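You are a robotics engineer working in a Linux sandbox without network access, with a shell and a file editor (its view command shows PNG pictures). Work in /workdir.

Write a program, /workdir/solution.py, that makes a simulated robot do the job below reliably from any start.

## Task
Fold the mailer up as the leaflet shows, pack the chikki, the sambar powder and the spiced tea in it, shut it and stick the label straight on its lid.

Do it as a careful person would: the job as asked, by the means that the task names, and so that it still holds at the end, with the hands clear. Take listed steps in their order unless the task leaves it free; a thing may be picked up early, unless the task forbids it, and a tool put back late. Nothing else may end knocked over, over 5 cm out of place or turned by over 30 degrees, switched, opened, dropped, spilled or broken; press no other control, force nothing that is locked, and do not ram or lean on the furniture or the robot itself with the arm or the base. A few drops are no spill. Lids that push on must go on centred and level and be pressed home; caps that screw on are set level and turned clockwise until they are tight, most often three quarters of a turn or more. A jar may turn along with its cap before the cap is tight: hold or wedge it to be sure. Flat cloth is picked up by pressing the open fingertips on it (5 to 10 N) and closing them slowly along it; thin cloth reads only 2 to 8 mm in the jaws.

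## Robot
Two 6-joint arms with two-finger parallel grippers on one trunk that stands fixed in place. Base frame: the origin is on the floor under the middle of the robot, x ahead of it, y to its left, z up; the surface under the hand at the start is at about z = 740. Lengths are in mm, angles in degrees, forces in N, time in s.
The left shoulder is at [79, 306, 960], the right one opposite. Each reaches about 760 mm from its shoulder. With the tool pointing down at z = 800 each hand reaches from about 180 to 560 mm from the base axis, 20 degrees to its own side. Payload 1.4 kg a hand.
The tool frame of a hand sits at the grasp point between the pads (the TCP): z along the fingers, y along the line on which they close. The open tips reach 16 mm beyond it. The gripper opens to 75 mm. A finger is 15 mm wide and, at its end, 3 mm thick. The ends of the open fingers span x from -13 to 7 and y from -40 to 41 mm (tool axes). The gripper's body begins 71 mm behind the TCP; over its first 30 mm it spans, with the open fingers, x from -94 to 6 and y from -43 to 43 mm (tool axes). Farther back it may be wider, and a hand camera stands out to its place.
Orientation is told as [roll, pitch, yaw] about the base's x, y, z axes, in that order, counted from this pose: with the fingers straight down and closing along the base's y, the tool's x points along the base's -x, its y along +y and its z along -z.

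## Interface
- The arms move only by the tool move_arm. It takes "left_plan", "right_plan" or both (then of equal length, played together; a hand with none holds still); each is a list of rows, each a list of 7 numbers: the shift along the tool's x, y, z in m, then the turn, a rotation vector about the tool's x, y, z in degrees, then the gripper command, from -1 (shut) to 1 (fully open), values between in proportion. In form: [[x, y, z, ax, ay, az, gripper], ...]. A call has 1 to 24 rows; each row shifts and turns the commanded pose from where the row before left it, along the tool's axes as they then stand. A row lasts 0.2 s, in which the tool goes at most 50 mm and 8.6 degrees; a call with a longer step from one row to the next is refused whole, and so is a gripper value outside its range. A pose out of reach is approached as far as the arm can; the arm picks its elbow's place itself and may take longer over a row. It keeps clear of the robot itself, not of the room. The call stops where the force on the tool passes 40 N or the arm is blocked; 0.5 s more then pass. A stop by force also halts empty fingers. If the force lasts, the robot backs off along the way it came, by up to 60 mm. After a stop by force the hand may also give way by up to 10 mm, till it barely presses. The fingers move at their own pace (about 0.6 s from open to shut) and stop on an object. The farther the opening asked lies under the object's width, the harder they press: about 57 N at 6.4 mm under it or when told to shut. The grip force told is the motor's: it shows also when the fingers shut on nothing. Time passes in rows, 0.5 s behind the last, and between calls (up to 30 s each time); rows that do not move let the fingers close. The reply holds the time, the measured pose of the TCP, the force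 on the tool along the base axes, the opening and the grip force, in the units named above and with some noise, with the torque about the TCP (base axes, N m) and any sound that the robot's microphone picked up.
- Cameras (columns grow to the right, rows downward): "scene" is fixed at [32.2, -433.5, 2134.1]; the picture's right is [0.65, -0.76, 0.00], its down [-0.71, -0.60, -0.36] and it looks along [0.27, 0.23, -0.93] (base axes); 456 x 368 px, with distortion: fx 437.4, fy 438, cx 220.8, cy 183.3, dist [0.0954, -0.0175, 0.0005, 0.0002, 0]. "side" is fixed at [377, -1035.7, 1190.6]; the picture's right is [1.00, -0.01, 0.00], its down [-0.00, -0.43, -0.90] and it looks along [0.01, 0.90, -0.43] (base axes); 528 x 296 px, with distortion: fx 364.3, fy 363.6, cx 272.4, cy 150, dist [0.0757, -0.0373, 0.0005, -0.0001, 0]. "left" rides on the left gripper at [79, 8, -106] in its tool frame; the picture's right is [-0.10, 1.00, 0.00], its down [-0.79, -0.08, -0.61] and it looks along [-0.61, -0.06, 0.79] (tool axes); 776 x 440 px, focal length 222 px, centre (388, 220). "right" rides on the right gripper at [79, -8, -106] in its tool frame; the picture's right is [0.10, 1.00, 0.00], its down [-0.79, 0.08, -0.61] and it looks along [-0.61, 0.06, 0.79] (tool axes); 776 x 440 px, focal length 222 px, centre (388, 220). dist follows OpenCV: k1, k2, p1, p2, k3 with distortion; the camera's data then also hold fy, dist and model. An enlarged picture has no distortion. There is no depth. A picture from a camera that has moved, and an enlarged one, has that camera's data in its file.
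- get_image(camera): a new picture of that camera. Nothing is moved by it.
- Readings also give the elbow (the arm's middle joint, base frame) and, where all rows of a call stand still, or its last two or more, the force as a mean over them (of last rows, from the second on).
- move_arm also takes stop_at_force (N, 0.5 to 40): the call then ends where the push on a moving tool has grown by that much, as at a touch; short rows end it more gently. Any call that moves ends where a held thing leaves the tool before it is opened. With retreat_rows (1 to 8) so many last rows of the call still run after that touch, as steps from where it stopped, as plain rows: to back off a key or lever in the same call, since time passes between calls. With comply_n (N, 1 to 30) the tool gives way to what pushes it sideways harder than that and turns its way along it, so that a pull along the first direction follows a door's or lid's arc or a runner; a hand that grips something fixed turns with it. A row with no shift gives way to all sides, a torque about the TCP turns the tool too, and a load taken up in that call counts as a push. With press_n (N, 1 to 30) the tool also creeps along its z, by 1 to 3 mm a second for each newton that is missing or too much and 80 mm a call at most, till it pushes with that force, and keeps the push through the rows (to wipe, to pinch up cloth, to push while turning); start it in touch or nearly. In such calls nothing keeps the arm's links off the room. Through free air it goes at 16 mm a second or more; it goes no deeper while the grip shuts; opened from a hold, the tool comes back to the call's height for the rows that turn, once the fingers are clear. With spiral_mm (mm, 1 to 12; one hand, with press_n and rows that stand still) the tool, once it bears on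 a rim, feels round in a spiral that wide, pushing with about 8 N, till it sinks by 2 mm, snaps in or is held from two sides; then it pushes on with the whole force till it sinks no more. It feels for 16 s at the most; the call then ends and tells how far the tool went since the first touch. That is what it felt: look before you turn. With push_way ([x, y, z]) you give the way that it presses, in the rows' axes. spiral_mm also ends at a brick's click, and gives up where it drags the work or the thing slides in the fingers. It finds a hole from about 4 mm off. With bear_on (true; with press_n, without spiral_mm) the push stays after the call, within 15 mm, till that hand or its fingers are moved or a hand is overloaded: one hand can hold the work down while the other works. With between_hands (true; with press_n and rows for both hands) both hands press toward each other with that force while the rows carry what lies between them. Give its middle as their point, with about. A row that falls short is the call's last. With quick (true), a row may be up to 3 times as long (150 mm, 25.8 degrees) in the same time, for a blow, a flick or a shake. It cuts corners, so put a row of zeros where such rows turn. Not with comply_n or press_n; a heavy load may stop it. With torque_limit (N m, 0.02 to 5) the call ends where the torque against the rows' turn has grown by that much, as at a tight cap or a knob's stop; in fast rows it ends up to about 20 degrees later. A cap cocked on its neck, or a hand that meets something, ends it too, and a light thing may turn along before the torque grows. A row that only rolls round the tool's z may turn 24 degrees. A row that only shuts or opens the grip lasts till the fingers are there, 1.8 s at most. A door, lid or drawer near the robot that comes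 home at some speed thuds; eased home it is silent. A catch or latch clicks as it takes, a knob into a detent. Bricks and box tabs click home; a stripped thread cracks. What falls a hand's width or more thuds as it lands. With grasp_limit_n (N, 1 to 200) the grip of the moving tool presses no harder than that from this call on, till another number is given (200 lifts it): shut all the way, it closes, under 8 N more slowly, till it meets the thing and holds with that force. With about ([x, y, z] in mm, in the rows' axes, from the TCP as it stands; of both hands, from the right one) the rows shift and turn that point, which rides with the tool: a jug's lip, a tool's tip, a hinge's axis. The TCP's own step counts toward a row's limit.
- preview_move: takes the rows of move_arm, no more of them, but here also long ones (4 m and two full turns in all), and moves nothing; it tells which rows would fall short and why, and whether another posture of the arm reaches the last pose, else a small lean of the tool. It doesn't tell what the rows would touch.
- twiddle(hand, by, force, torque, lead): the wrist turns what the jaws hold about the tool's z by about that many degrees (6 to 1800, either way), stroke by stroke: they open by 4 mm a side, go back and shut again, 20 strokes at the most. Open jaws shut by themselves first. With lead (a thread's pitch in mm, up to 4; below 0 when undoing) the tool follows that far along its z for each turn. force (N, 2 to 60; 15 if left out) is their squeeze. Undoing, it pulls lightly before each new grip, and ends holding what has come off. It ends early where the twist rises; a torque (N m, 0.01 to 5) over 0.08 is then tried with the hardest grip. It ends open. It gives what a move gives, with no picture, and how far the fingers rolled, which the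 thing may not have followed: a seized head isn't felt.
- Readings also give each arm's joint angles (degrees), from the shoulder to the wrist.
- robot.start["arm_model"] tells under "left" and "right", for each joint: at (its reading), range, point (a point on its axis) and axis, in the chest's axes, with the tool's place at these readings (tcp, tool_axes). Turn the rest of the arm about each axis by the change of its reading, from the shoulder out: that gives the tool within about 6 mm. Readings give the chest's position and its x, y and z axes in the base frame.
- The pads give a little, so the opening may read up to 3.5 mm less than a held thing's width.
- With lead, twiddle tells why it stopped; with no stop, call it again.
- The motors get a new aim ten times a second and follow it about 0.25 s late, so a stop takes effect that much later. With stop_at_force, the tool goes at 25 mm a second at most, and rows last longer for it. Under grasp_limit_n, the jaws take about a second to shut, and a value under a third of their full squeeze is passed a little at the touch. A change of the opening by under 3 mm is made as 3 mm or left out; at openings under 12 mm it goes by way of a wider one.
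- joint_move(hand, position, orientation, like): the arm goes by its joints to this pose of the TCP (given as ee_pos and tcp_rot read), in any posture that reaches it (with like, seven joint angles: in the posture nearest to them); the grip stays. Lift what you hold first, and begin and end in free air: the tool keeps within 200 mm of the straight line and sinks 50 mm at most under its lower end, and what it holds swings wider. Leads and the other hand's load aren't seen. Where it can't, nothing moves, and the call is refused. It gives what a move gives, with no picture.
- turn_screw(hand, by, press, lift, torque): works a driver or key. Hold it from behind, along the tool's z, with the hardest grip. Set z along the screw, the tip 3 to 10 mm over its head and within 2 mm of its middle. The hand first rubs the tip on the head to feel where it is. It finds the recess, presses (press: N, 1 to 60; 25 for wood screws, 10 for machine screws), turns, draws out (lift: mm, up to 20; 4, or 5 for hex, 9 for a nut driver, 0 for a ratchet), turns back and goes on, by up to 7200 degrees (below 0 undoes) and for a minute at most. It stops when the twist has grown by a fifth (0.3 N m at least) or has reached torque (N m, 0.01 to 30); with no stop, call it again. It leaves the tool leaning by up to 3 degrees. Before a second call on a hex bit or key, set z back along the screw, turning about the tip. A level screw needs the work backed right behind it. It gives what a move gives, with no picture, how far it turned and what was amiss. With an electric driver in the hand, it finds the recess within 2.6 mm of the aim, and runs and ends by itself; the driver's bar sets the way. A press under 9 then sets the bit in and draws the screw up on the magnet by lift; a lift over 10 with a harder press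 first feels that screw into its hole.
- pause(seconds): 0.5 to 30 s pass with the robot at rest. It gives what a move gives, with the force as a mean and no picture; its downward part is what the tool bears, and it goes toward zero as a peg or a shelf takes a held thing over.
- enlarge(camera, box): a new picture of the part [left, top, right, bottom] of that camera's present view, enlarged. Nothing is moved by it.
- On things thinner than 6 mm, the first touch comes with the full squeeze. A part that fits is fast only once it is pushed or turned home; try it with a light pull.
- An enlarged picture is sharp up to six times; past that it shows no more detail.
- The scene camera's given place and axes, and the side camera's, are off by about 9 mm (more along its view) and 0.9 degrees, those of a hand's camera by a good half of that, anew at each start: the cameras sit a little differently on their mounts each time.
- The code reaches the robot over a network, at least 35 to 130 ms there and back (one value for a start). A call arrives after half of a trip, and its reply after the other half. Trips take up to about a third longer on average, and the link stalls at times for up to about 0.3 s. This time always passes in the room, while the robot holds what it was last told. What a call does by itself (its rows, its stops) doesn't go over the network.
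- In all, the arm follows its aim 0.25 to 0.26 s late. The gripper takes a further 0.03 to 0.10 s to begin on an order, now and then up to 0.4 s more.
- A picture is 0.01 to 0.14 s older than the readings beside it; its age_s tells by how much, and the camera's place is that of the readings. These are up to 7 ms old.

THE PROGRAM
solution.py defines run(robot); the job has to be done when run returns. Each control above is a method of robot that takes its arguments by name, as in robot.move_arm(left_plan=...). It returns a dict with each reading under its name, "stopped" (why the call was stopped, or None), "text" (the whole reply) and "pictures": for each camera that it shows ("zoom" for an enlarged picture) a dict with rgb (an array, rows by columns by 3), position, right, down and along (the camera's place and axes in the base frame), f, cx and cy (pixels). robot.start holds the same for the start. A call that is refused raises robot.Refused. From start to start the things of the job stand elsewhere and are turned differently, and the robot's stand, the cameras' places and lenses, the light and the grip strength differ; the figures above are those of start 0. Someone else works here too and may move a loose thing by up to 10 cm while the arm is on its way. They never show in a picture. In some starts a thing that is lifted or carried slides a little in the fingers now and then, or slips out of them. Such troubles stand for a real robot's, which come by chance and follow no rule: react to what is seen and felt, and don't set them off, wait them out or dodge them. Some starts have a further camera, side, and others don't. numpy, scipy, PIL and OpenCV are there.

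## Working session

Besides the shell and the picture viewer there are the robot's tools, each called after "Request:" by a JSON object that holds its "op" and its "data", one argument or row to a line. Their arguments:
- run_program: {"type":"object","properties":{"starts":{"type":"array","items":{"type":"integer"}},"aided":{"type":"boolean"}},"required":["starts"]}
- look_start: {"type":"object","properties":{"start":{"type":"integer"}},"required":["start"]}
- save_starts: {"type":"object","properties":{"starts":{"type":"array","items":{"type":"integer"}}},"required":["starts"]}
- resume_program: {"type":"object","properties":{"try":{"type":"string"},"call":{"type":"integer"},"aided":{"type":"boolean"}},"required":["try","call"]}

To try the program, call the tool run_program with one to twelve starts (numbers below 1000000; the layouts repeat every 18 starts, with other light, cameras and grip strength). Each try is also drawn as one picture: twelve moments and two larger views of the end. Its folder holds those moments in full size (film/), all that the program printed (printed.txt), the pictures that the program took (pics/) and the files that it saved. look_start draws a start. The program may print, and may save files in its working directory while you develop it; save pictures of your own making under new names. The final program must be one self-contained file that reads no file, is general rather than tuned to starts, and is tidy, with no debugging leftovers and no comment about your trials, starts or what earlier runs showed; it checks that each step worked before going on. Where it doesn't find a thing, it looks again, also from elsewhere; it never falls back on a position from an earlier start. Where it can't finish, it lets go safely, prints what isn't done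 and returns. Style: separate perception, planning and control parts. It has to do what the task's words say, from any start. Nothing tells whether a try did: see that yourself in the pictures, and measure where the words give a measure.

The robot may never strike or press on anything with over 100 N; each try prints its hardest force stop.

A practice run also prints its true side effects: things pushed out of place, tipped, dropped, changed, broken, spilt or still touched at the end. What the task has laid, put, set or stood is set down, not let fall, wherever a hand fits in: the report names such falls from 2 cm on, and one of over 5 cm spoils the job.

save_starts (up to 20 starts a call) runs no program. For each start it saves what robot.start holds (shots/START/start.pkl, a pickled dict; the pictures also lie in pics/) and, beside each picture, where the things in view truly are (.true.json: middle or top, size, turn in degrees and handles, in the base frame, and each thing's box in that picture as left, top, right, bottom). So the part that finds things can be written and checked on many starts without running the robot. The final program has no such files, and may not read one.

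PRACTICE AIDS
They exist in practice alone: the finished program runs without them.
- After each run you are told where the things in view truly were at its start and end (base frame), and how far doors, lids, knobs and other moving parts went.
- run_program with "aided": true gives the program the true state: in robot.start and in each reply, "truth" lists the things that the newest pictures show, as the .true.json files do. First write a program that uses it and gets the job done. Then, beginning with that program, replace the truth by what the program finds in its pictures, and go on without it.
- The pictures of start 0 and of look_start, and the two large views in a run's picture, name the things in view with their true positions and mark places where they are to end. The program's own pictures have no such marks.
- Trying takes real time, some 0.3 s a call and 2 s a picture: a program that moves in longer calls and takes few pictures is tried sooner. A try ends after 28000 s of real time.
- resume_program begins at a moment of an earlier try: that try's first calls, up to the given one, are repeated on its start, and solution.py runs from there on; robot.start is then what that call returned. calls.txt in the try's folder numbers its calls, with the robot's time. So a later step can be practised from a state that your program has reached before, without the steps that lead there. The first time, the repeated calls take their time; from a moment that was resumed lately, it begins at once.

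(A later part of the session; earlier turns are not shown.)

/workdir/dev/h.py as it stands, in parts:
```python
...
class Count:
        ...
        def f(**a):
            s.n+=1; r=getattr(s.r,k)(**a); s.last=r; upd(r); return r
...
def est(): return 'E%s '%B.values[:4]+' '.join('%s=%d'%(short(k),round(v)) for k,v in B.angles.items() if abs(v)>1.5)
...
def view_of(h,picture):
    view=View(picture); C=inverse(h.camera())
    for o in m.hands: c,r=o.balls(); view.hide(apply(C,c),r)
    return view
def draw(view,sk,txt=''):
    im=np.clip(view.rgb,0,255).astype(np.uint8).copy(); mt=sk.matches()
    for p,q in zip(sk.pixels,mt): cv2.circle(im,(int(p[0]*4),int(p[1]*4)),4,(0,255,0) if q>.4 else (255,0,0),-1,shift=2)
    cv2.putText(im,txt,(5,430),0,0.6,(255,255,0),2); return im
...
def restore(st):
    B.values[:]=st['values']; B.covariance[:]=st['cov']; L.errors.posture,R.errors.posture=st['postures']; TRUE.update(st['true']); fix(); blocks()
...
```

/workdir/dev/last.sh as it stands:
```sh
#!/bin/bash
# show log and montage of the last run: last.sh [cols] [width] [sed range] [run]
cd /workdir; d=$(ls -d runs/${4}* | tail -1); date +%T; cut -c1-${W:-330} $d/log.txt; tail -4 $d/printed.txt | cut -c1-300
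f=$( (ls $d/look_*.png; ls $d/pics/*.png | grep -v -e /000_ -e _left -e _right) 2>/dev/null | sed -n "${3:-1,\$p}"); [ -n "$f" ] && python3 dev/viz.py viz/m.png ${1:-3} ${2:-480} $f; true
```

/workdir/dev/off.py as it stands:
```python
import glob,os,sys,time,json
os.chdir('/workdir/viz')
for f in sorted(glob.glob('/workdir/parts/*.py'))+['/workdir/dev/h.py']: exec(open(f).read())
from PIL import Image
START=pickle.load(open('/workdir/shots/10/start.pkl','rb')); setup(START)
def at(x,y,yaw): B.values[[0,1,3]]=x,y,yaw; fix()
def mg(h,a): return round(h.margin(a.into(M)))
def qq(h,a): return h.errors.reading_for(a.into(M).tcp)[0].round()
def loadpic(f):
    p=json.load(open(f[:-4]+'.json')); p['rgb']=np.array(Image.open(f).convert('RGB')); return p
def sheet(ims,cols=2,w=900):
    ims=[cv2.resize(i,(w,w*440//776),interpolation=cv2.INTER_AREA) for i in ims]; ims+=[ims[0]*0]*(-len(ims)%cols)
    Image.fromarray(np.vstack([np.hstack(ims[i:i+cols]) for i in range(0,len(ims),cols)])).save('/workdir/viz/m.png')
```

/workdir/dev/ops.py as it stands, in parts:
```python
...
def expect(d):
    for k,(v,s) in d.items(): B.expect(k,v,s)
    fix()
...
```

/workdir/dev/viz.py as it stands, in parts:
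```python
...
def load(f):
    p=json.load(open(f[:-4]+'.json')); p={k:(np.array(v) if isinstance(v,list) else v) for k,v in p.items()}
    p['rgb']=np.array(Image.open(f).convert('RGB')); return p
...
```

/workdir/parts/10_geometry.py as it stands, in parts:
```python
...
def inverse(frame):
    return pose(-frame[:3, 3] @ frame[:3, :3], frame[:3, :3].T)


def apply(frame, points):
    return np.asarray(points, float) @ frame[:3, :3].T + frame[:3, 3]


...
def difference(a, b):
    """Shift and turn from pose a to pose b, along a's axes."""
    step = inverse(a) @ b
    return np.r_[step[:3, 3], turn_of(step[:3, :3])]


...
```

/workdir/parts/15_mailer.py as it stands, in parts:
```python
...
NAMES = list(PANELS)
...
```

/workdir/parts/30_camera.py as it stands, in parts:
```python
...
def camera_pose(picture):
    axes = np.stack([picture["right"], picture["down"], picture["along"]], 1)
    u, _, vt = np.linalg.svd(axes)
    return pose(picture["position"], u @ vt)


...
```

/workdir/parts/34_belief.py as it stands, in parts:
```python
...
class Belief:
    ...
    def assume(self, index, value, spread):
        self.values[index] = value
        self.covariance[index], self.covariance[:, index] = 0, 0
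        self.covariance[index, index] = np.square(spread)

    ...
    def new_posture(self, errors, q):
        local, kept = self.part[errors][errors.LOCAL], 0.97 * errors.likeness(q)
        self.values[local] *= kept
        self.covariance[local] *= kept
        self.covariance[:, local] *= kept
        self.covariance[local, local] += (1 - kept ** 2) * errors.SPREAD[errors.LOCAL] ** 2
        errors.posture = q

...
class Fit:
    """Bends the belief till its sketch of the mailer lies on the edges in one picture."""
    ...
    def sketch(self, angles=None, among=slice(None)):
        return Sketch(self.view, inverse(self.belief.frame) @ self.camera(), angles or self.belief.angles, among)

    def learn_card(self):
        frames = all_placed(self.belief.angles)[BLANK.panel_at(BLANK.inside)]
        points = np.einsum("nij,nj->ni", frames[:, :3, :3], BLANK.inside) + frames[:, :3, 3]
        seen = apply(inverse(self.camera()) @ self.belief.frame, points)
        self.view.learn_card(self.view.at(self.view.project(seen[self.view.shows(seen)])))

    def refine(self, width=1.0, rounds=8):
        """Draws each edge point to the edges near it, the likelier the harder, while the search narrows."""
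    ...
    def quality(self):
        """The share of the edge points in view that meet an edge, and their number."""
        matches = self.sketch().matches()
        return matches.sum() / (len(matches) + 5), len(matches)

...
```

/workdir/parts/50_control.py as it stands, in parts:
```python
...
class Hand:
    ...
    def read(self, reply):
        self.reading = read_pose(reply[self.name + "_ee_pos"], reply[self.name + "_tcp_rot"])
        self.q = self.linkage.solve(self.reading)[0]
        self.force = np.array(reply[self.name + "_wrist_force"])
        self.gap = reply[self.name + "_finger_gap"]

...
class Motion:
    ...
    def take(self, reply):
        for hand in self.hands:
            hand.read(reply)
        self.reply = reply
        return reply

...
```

```bash
cd /workdir && dev/last.sh 3 600
```

```text
10:41:09
#101 deep r aim [-15. -59.   3.] is [-10.4 -57.2   2. ] F [-0.1  1.9 15.8] o1 g2.1/59  T[367, 9, 742] y-87.0 t0 fe+=-6 i-=14 fe-=-6 front=89 back=17
#102 look held r q0.84/103 d [-1.2 -4.2  1. ] E[372.2   4.4 739.7 -86.8] front=82 back=17 fe+=-9 i+=12 fe-=-8 i-=14 T[367, 9, 742] y-87.0 t0 fe+=-6 i-=14 fe-=-6 front=89 back=17
== #102 held E[372.2   4.4 739.7 -86.8] front=82 back=17 fe+=-9 i+=12 fe-=-8 i-=14
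score (38, 'table') (28, 'table') [(37, 'be-'), (38, 'be-'), (36, 'be-'), (10, 'i-')]
#104 look wing l q0.74/182 d [-0.3 -1.4  0.7] E[372.6   5.9 739.6 -87.3] front=82 back=17 fe+=-9 i+=12 fe-=-7 i-=14 T[367, 9, 742] y-87.0 t0 fe+=-6 i-=14 fe-=-6 front=89 back=17
#106 in l err [-10.6   1.1  -4. ] rot [-0.8  1.4  1.4] off [ 8.1 -2.   5.6] F [-2.8  4.7 -1.4] g32.2 T[366, 8, 741] y-88.0 t0 fe+=-6 fe-=-6 front=89 back=16
#107 look in l q0.53/172 d [-4.  -0.1 -0.5] E[372.3   4.1 739.3 -87.3] front=82 back=17 fe+=-9 i+=12 fe-=-7 i-=14 T[366, 8, 741] y-88.0 t0 fe+=-6 fe-=-6 front=89 back=16
#108 shut l err [-4.2  1.3  2.9] rot [-1.1  1.5  2. ] off [ 8.1 -2.   5.6] F [-3.7 -0.7  1.2] g1.8 T[364, 5, 741] y-90.0 t0 fe+=-6 fe-=-6 w-=40 front=89 back=9 lid=4
#109 (35, -12, 42) l err [-2.5  2.2  2.2] rot [0.2 1.6 1.8] off [ 9.6 -3.3  4.2] F [-3.1  8.5 -1.7] g1.8 T[364, 5, 743] y-90.0 t1 fe+=-6 fe-=-6 w-=46 front=90 back=20 lid=-2
#110 (55, -25, 42) l err [-2.2  8.6  2.8] rot [1.6 1.8 2.3] off [10.9 -8.5  2.6] F [-3.3  8.  -0.3] g1.8 T[364, 5, 746] y-90.0 t5 fe+=-6 fe-=-6 w-=47 front=94 back=26 lid=-2
#111 (80, -35, 38) l err [-2.8 12.2  7.3] rot [4.4 1.9 3.6] off [ 12.6 -15.8  -1.8] F [-4.4  8.8  1.4] g2.1 T[363, 5, 747] y-90.0 t6 fe+=-6 i-=14 fe-=-6 w-=46 front=95 back=44 lid=-3
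#112 (105, -45, 30) l err [-6.2 14.   1.3] rot [5.  2.7 6.9] off [ 16.3 -24.2  -2.6] F [-3.9  7.8  6.4] g2.1 T[363, 6, 741] y-89.0 t0 fe+=-6 i-=14 fe-=-6 w-=42 front=90 back=69 lid=-5
#113 hold l err [-5.6  9.5  1.9] rot [6.  2.8 7.3] off [ 19.7 -29.9  -3.8] F [-6.5  8.3  4.7] g2.1 T[363, 6, 741] y-89.0 t0 fe+=-6 i-=14 fe-=-6 w-=42 front=90 back=72 lid=-6
#114 hold l err [-4.9  7.1  2.1] rot [6.7 3.2 8.2] off [ 22.6 -30.   -5.1] F [-8.   6.7  5.9] g2.1 T[363, 6, 741] y-89.0 t0 fe+=-6 i-=14 fe-=-6 w-=44 front=90 back=72 lid=-6
#116  l aim [-80.3  22.   89.1] is [-104.8   58.9   95. ] F [-8.7  7.   6.3] o17 g2.1/59  T[363, 6, 741] y-89.0 t0 fe+=-6 i-=14 fe-=-6 w-=44 front=90 back=72 lid=-6
#117 return l aim [-101.5  109.9   80. ] is [-112.5  119.3   72.7] F [-3.5 -3.   0.9] o15 g1.8/59  T[363, 6, 742] y-89.0 t0 fe+=-6 i-=14 fe-=-6 w-=20 front=90 back=42
#118 off l aim [-149.8  101.6   89.9] is [-149.3  103.3   91.1] F [ 1.  -0.2 -1.6] o16 g29.7/0  T[363, 6, 742] y-89.0 t0 fe+=-6 i-=14 fe-=-6 w-=23 front=90 back=35
#119 look passed l q0.59/188 d [-6.1 -2.3  1.4] E[370.7   3.2 739.2 -89.6] base=2 front=82 back=38 lid=-3 fe+=-9 i+=12 fe-=-7 w-=20 i-=14 T[363, 6, 742] y-89.0 t0 fe+=-6 i-=14 fe-=-6 w-=23 front=90 back=35
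== #119 pass1 E[370.7   3.2 739.2 -89.6] base=2 front=82 back=38 lid=-3 fe+=-9 i+=12 fe-=-7 w-=20 i-=14
score (-5, 'reach') (15, 'reach') [(26, 'lid'), (25, 'lid'), (25, 'lid'), (19, 'i-')]
swing margin left -5 [ -1.7  82.2  17.1  92.8 -52.8  35.1]
#121 look wing l q0.67/181 d [-1.1  6.5  2.2] E[368.3   3.3 738.8 -89.8] base=2 front=83 back=37 lid=-2 fe+=-5 i+=13 fe-=-7 w-=24 i-=14 T[363, 6, 742] y-89.0 t0 fe+=-6 fe-=-6 w-=23 front=90 back=35
#123 in l err [ 0.9 -6.7 -5.5] rot [-0.5  0.1 -0.1] off [-0.6  2.6  2.5] F [-0.6  5.9 -2.3] g32.9 T[363, 6, 742] y-89.0 t0 fe+=-6 i-=14 fe-=-6 w-=23 front=90 back=34
#124 look in l q0.19/196 d [0. 0. 0.] E[368.3   3.3 738.8 -89.8] base=2 front=83 back=37 lid=-2 fe+=-5 i+=13 fe-=-7 w-=24 i-=14 T[363, 6, 742] y-89.0 t0 fe+=-6 i-=14 fe-=-6 w-=23 front=90 back=34
#125 shut l err [ 0.1 -0.7  0.6] rot [-1.2  0.1  0.1] off [-0.6  2.6  2.5] F [ 0.4 -0.9 -0.8] g2.1 T[363, 6, 744] y-89.0 t2 fe+=-6 fe-=-6 w-=25 front=92 back=32
#126 (85, -35, 25) l err [ 0.3  7.9 -1.6] rot [ 2.  -0.1 -0.3] off [-0.8 -2.1  3.4] F [0.1 7.6 1.5] g2.1 T[361, 6, 745] y-89.0 t3 fe+=-6 fe-=-6 w-=24 front=94 back=62 lid=-13
#127 (110, -45, 20) l err [-3.3  8.3 -2.1] rot [3.8 1.3 0.4] off [ 1.2 -7.1  4.7] F [-1.   8.1  2.6] g2.1 T[358, 8, 741] y-87.0 t0 fe+=-6 i-=14 fe-=-6 w-=19 front=91 back=84 lid=-14
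#128 (128, -52, 10) l err [-3.4 14.7  5.9] rot [6.2 2.1 0.8] off [  3.2 -15.9   1.2] F [0.2 6.3 9.7] g2.1 T[358, 8, 741] y-87.0 t0 fe+=-6 i-=14 fe-=-6 w-=9 front=91 back=94 lid=-10
#129 (143, -55, 0) l err [-2.5 11.2 12.6] rot [6.7 0.9 1.3] off [  4.8 -22.6  -6.4] F [-4.1  0.6 18.2] g2.1 T[358, 8, 741] y-87.0 t0 fe+=-6 i-=14 fe-=-6 front=91 back=109 lid=-14
#130 hold l err [-2.5  8.3 10.6] rot [6.5 0.1 2. ] off [  6.3 -27.6 -12.7] F [-7.2  1.  21.2] g2.1 T[358, 8, 741] y-87.0 t0 fe+=-6 i-=14 fe-=-6 front=90 back=110 lid=-15
#131 hold l err [ -1.3 -13.2  -5.6] rot [ 0.8 -0.6  2.3] off [  7.1 -19.7  -9.4] F [-5.8  4.4 13.6] g2.1 T[358, 8, 741] y-87.0 t0 fe+=-6 i-=14 be-=-8 fe-=-6 front=90 back=139 lid=-50
#133  l aim [-95.7 -17.6  57.8] is [-103.1   -4.4   63.7] F [-6.   3.5 13.4] o18 g2.1/59  T[358, 8, 741] y-87.0 t0 fe+=-6 i-=14 be-=-12 fe-=-6 front=90 back=141 lid=-52
#134 return l aim [-101.9   77.1   91.8] is [-104.3   74.4   91.8] F [-1.7 -6.1 -0.4] o16 g2.1/59  T[358, 8, 744] y-87.0 t3 fe+=-6 i-=14 fe-=-6 w-=7 front=93 back=77 lid=-23
#135 off l aim [-146.7   82.9  113. ] is [-147.8   83.4  113.6] F [ 1.5 -5.  -0.6] o16 g30.1/0  T[359, 8, 742] y-87.0 t0 fe+=-6 i-=14 fe-=-6 w-=10 front=90 back=74
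#136 look passed l q0.72/159 d [1.  8.1 1. ] E[365.1   1.9 738.7 -88.1] front=84 back=77 lid=-19 fe+=-5 i+=13 fe-=-7 w-=8 i-=14 T[359, 8, 742] y-87.0 t0 fe+=-6 i-=14 fe-=-6 w-=10 front=90 back=74
#138 pic side T[359, 8, 741] y-87.0 t0 fe+=-6 i-=14 fe-=-6 w-=10 front=84 back=74 lid=-23
== #138  E[365.1   1.9 738.7 -88.1] front=84 back=77 lid=-19 fe+=-5 i+=13 fe-=-7 w-=8 i-=14
```

View /workdir/viz/m.png

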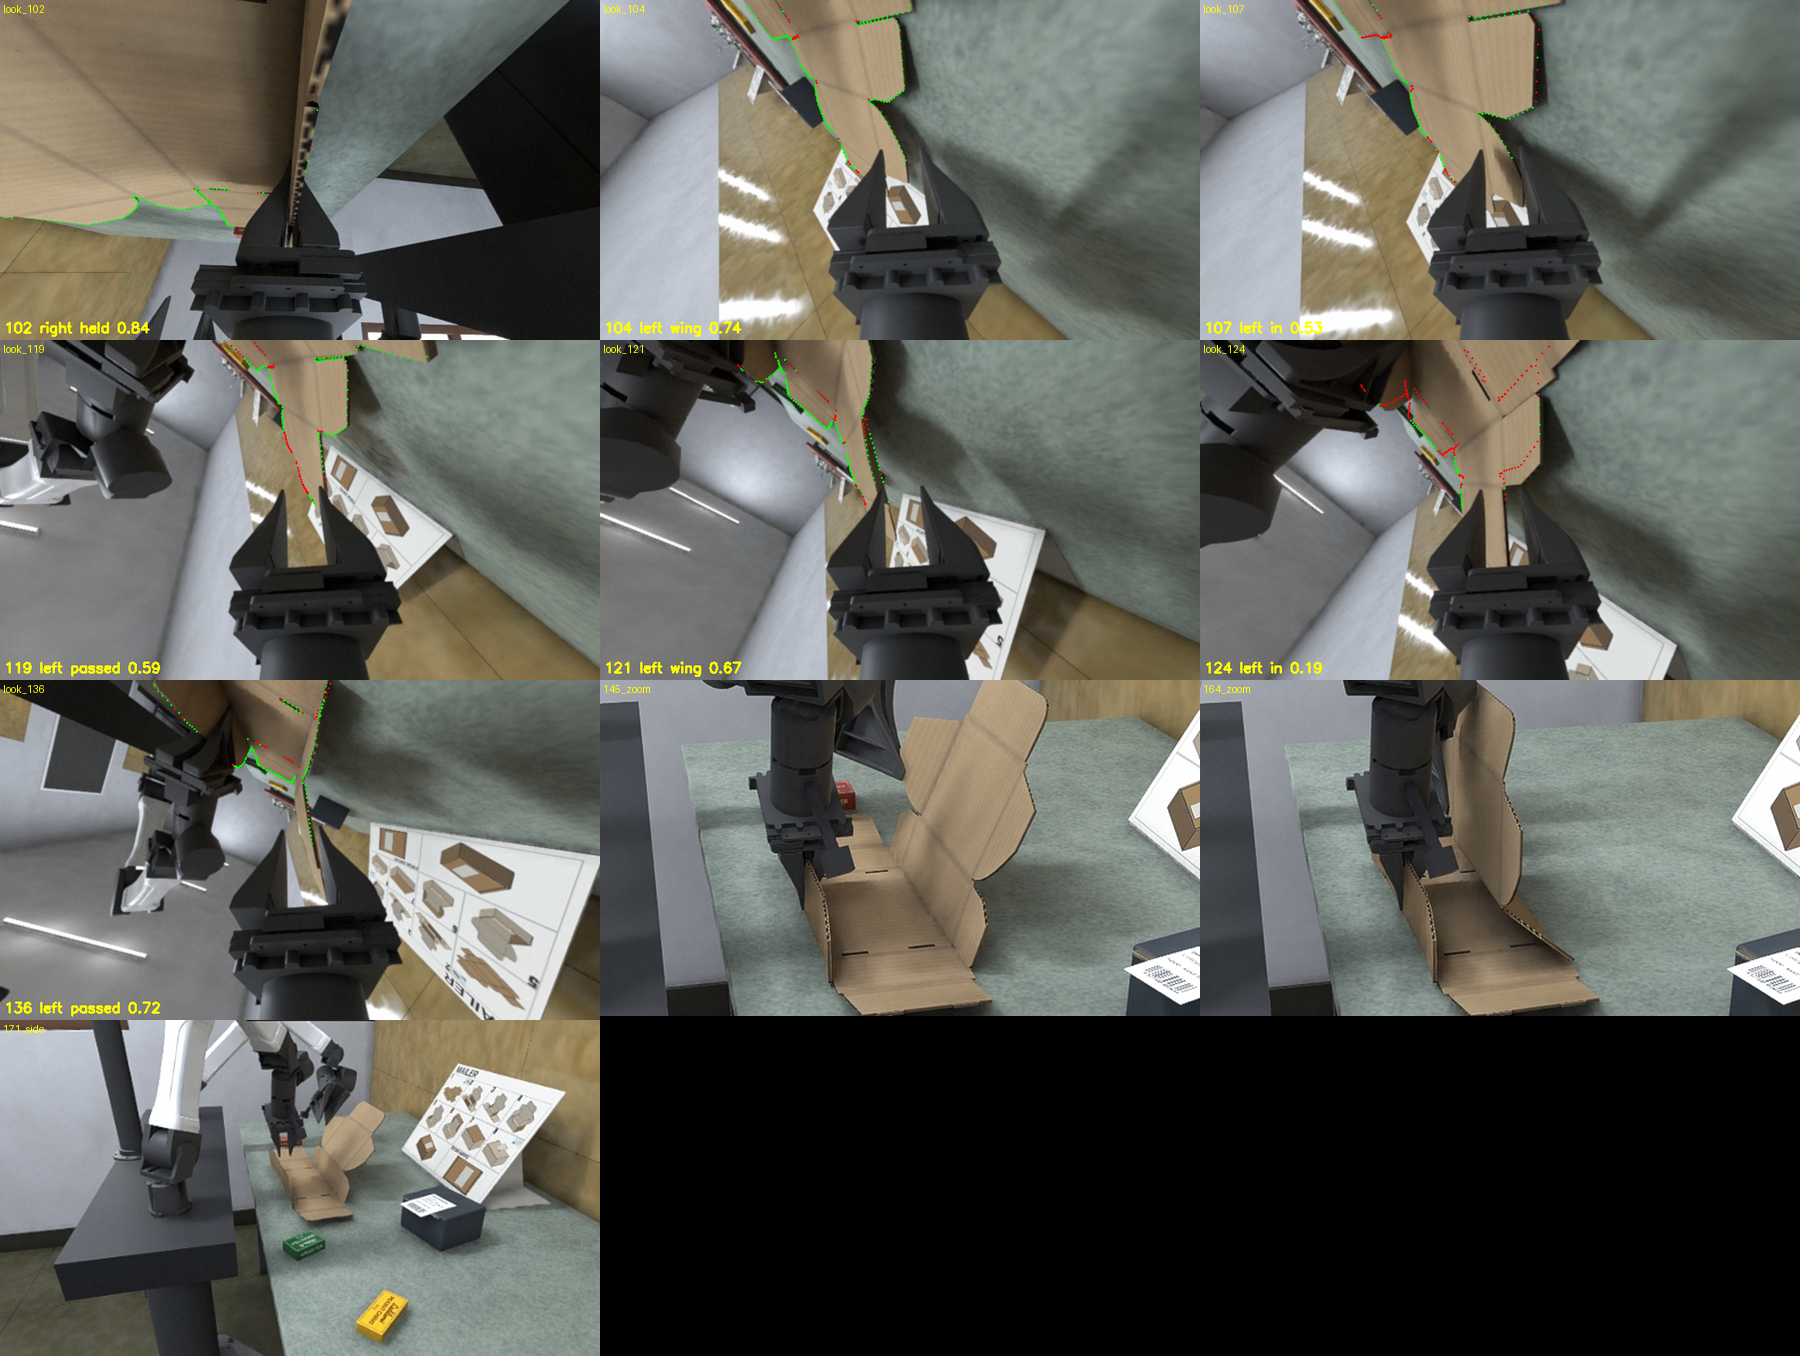

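```bash
cd /workdir && cat > dev/p3.py <<'EOF'
exec(open('/workdir/dev/off.py').read())
D=pickle.load(open('/workdir/runs/045_start10/data.pkl','rb'))
base=D[0]['state']; ims=[]
for d in D:
    restore(base); m.take(d['reply']); h=L if d['cam']=='left' else R; t=d['truth']['mailer']
    B.assume([0,1,3],[t['centre'][0]+3.5,t['centre'][1]-4.5,t['yaw']],[1,1,0.6]); B.new_posture(h.errors,h.q)
    for k in NAMES: B.expect(k,d['ang'].get(k,0) if k!='base' else t['tilt'],1.0 if k!='lid' else 3)
    loc=B.part[h.errors][22:28]; B.covariance[loc,loc]+=np.r_[[0.5]*3,[2.0]*3]**2
    view=view_of(h,d['pic']); t0=apply(inverse(B.frame)@h.tcp,(0,0,16)); f=Fit(B,view,h.errors,h.camera); f.learn_card(); f.refine(1,14); q=f.quality()
    print(d['n'],h.name,'%.2f %d'%q,'d',apply(inverse(B.frame)@h.tcp,(0,0,16))-t0,'loc',B.values[loc],'q',h.q,est()); ims.append(draw(view,f.sketch()))
sheet(ims[1:],3,640)
EOF
python3 dev/p3.py
```

```text
102 right 0.86 106 d [0.4 3.3 0.4] loc [-0.1 -0.1  0.  -0.2 -0.2 -0.8] q [ 50.   36.8 109.5  17.5  15.6 -41.5] E[370.4   4.6 739.3 -87.1] front=89 back=17 fe+=-6 i+=14 fe-=-6 i-=14
104 left 0.74 183 d [-0.3 -2.3  0.6] loc [-0.1 -0.1  0.   0.3  0.3 -0.6] q [  0.9  51.5  90.   20.1 -48.5  -7.5] E[370.6   4.6 739.1 -87.2] front=89 back=16 fe+=-6 i+=14 fe-=-6 i-=14
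107 left 0.69 126 d [-3.1 -1.2 -0.2] loc [ 0.1 -0.1  0.   0.1  0.3 -0.4] q [ -5.   53.5  89.6  13.1 -44.9 -15.9] E[369.6   3.5 739.1 -88.2] front=89 back=15 fe+=-6 i+=14 fe-=-6 i-=14
119 left 0.60 187 d [-1.8 -1.7  0.5] loc [ 0.1 -0.1  0.  -0.1  0.4 -0.9] q [  4.3  44.  110.4  -8.  -73.3   1.2] E[366.6   1.6 738.9 -89.4] front=90 back=35 fe+=-6 i+=14 fe-=-6 w-=23 i-=14
121 left 0.70 176 d [-0.4  3.   0.7] loc [ 0.  -0.  -0.1 -1.5 -0.5 -0.7] q [ -1.8  80.1  20.3  85.1 -52.7  34.8] E[366.6   1.6 739.3 -89.4] front=90 back=35 fe+=-6 i+=14 fe-=-6 w-=24 i-=14
124 left 0.74 209 d [ -4.1 -14.2 -10. ] loc [-0.1  0.9  0.6  0.8  0.2 -0.3] q [ -7.9  66.5  55.4  63.  -53.2  24.7] E[366.8   1.5 738.6 -89.6] front=90 back=34 fe+=-6 i+=14 fe-=-6 w-=23 i-=14
136 left 0.75 162 d [ 1.5  0.4 -2. ] loc [-0.   0.2  0.1 -1.4 -0.5 -1.1] q [ -0.8  49.9  76.7  69.7 -61.3  65.7] E[362.6   3.7 739.2 -87.5] front=90 back=74 lid=-19 fe+=-6 i+=14 fe-=-6 w-=10 i-=14
```

View /workdir/viz/m.png

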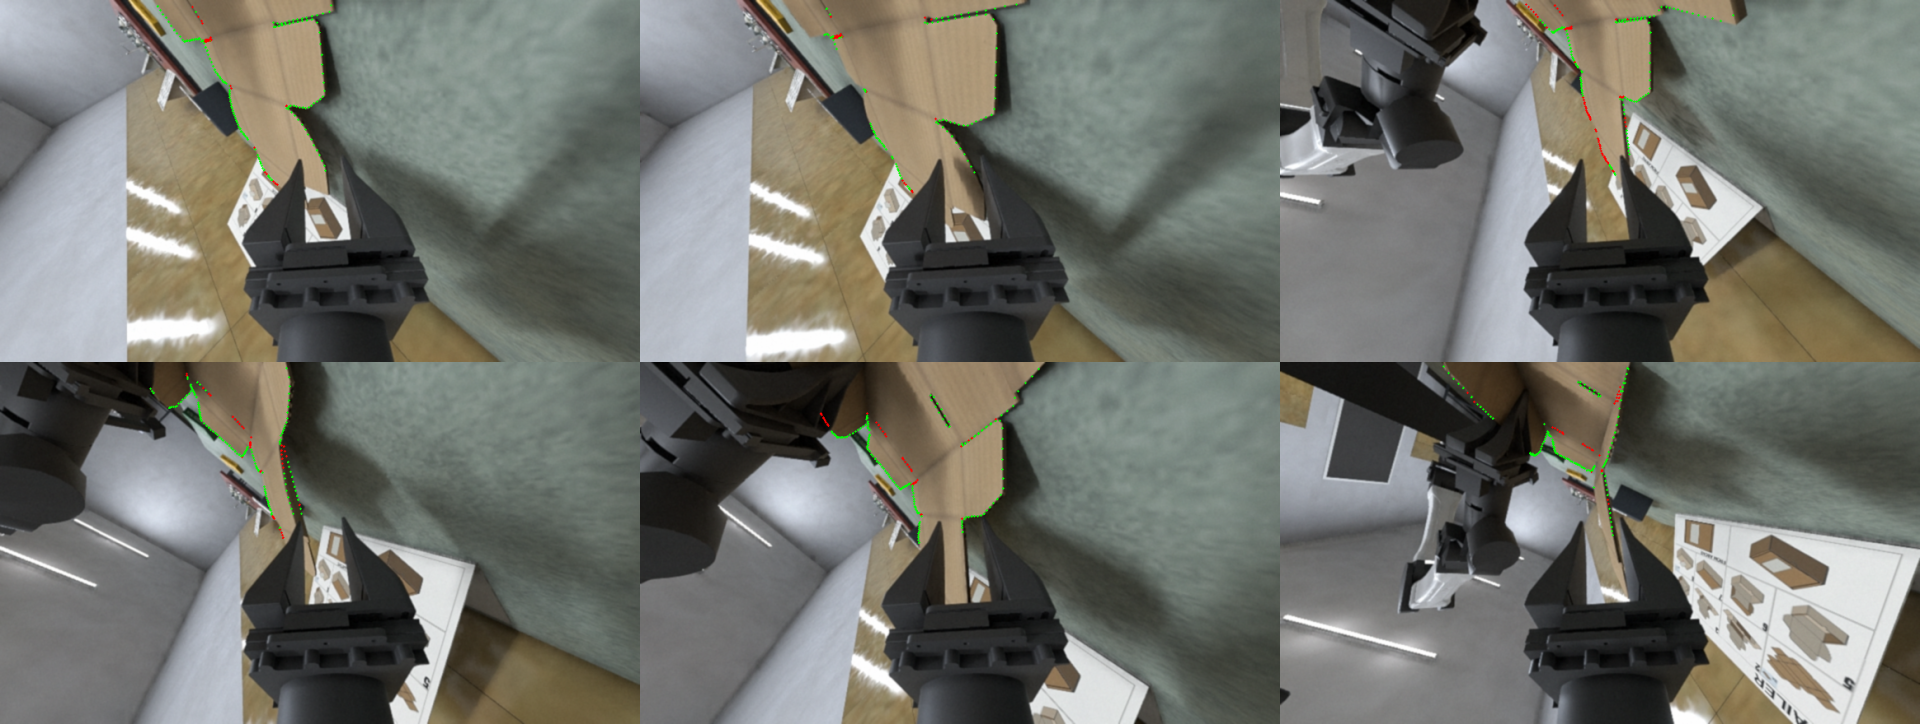

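```bash
cd /workdir && cat > dev/p4.py <<'EOF'
exec(open('/workdir/dev/off.py').read())
for run in ('045_start10','044_start10'):
  for d in pickle.load(open('/workdir/runs/%s/data.pkl'%run,'rb')):
    m.take(d['reply']); h=L if d['cam']=='left' else R
    print(d['n'],h.name,difference(h.reading,camera_pose(d['pic'])@inverse(h.errors.mount)),'cmd',difference(h.reading,d['command']),'q',h.q-np.array(d['reply'][h.name+'_joint angles'])[[0,1,3,4,5,6]]*(1,1,1,1,1,1),d['pic']['age_s'])
EOF
python3 dev/p4.py; sed -n 118,126p runs/045_start10/calls.txt | cut -c1-200
```

```text
102 right [-0.  -0.4  0.2 -0.1  0.  -0. ] cmd [43.1 32.8 20.  -5.9  7.   2.2] q [ -0.1   0.   -0.    0.  -58.9  -0. ] 0.034
104 left [-0.5 -0.2 -0.7 -0.1 -0.  -0. ] cmd [ 2.   1.7  0.1  0.2  0.4 -0.7] q [  1.9  -0.    0.1  -0.1 -90.  -14.9] 0.04
107 left [-0.3 -0.3 -0.5  0.  -0.  -0. ] cmd [  1.3 -13.    2.7   1.7   0.2   1.3] q [-10.   -0.    0.   -0.  -89.9 -31.9] 0.041
119 left [-0.3 -0.1 -1.3 -0.1 -0.1 -0.1] cmd [-2.2 -1.3 -2.   0.5  0.   0.5] q [  8.6   0.   -0.    0.  -90.    2.4] 0.042
121 left [ 0.1 -0.3 -0.8  0.  -0.  -0. ] cmd [ 4.2  3.2  3.8  0.3  0.7 -0.5] q [ -3.6   0.3  -0.7   0.3 -89.9  69.6] 0.029
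124 left [ 2.   0.3  0.1  0.   0.1 -0.4] cmd [-4.8 -3.3 -3.3  0.  -0.5  0.5] q [-15.8   0.1  -0.2   0.3 -90.   49.3] 0.043
136 left [-0.1 -0.5 -1.1 -0.1 -0.1 -0. ] cmd [ 1.5  1.7  0.6  0.1  0.6 -0. ] q [ -1.6   0.1  -0.    0.  -90.  131.4] 0.028
28 left [ 0.8 -0.5 -0.1  0.  -0.1 -0. ] cmd [-0.2  1.7 -2.1 -0.8 -0.1  0.2] q [-75.    0.1  -0.   -0.  -90.   90.7] 0.043
30 right [ 0.4 -0.5  0.1 -0.1 -0.   0.1] cmd [-0.8 -0.6  0.1  0.  -0.4  0.4] q [  0.    0.1  -0.    0.  -81.2  -0.1] 0.054
38 right [ 0.1  0.2 -0.3 -0.   0.  -0.1] cmd [-0.1 -0.3 -1.   0.2  0.  -0.1] q [   0.     0.     0.1   -0.  -147.     0. ] 0.046
41 left [-0.4 -1.  -0.5 -0.1 -0.   0.1] cmd [-4.7  0.1 -1.3 -0.1 -1.  -0.3] q [-29.4   0.    0.   -0.1 -90.1 -44. ] 0.044
49 left [-0.3  0.  -0.  -0.   0.  -0. ] cmd [-0.5  0.2 -2.1  0.3 -0.4  0.3] q [-28.2   0.   -0.    0.  -90.  -43.1] 0.042
52 right [-0.5  0.1  0.1 -0.1  0.  -0.1] cmd [-0.3 -1.9  3.8  0.2  0.4  0.1] q [ -0.1  -0.    0.   -0.1 -91.5  -0.1] 0.047
60 right [ 0.  -0.7  0.  -0.1  0.1 -0. ] cmd [-1.  -0.8 -1.8  0.3 -0.1 -0.1] q [ -0.   -0.    0.    0.  -91.6  -0. ] 0.036
66 right [ 0.3 -0.1  0.4 -0.2 -0.  -0. ] cmd [ 0.4  0.7  4.  -0.1  0.3 -0.2] q [ -0.    0.   -0.    0.  -63.4  -0. ] 0.047
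79 right [ 0.1 -0.3 -0.1 -0.1 -0.   0. ] cmd [30.2 22.5  5.  -3.6  5.4  1.7] q [ -0.    0.    0.   -0.1 -59.4  -0.1] 0.03
83 right [ 0.3 -0.3 -0.1 -0.1  0.  -0. ] cmd [-2.8 -2.  -1.9  0.2 -0.4 -0.2] q [ -0.  -0.   0.  -0. -57.   0.] 0.043
86 left [ 0.5 -0.6 -0.4 -0.  -0.  -0. ] cmd [ 0.1 -1.3  1.2  0.1  0.4  0.3] q [-58.6   0.1  -0.    0.  -90.  107.4] 0.021
94 left [ 0.2 -0.4 -0.1 -0.1 -0.1  0. ] cmd [-0.   0.3  2.4  0.3 -0.   0.1] q [-58.7   0.1  -0.1   0.  -90.  107.9] 0.04
118 211.0 s move_arm
119 211.1 s get_image
120 216.0 s move_arm
121 216.0 s get_image
122 216.9 s move_arm
123 217.9 s move_arm
124 218.0 s get_image
125 219.3 s move_arm
126 221.1 s move_arm
```

```bash
cd /workdir; ls; wc -l parts/* dev/*.py; cat build.sh dev/mk.sh dev/last.sh
```

```text
build.sh
dev
log.txt
parts
pics
runs
shots
solution.py
start0
viz
    96 parts/10_geometry.py
    77 parts/15_mailer.py
   111 parts/20_kinematics.py
    40 parts/25_shapes.py
   106 parts/30_camera.py
    99 parts/32_sketch.py
   171 parts/34_belief.py
   108 parts/40_room.py
   149 parts/50_control.py
    27 dev/base0.py
    51 dev/cal1.py
    24 dev/cal2.py
    38 dev/cal3.py
    24 dev/cal4.py
    36 dev/e1.py
     6 dev/e2.py
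    56 dev/exp_common.py
   157 dev/h.py
    43 dev/kin.py
    16 dev/lag.py
     8 dev/mkstart.py
    13 dev/off.py
   113 dev/ops.py
   190 dev/ops_old.py
    27 dev/p1.py
    11 dev/p2.py
    11 dev/p3.py
     5 dev/p4.py
     1 dev/s10.py
     1 dev/state.py
     9 dev/stiff.py
    27 dev/t1.py
    13 dev/t2.py
    13 dev/t3.py
     8 dev/truth.py
    25 dev/viz.py
  1910 total
#!/bin/bash
# usage: build.sh [extra files appended]
cd /workdir; cat parts/*.py "$@" > solution.py; python3 -c "import ast;ast.parse(open('solution.py').read())"
#!/bin/bash
# mk.sh run call : build for a resume at that checkpoint ; mk.sh : build for a fresh start
cd /workdir
if [ -n "$1" ]; then python3 -c "
import base64,glob
f=glob.glob('runs/$1*/state_$2.pkl')[0]; open('dev/state.py','w').write('STATE=%r\n'%base64.b64encode(open(f,'rb').read()))"; ./build.sh dev/state.py dev/h.py dev/ops.py dev/e2.py
else ./build.sh dev/h.py dev/ops.py dev/e2.py; fi
#!/bin/bash
# show log and montage of the last run: last.sh [cols] [width] [sed range] [run]
cd /workdir; d=$(ls -d runs/${4}* | tail -1); date +%T; cut -c1-${W:-330} $d/log.txt; tail -4 $d/printed.txt | cut -c1-300
f=$( (ls $d/look_*.png; ls $d/pics/*.png | grep -v -e /000_ -e _left -e _right) 2>/dev/null | sed -n "${3:-1,\$p}"); [ -n "$f" ] && python3 dev/viz.py viz/m.png ${1:-3} ${2:-480} $f; true
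```

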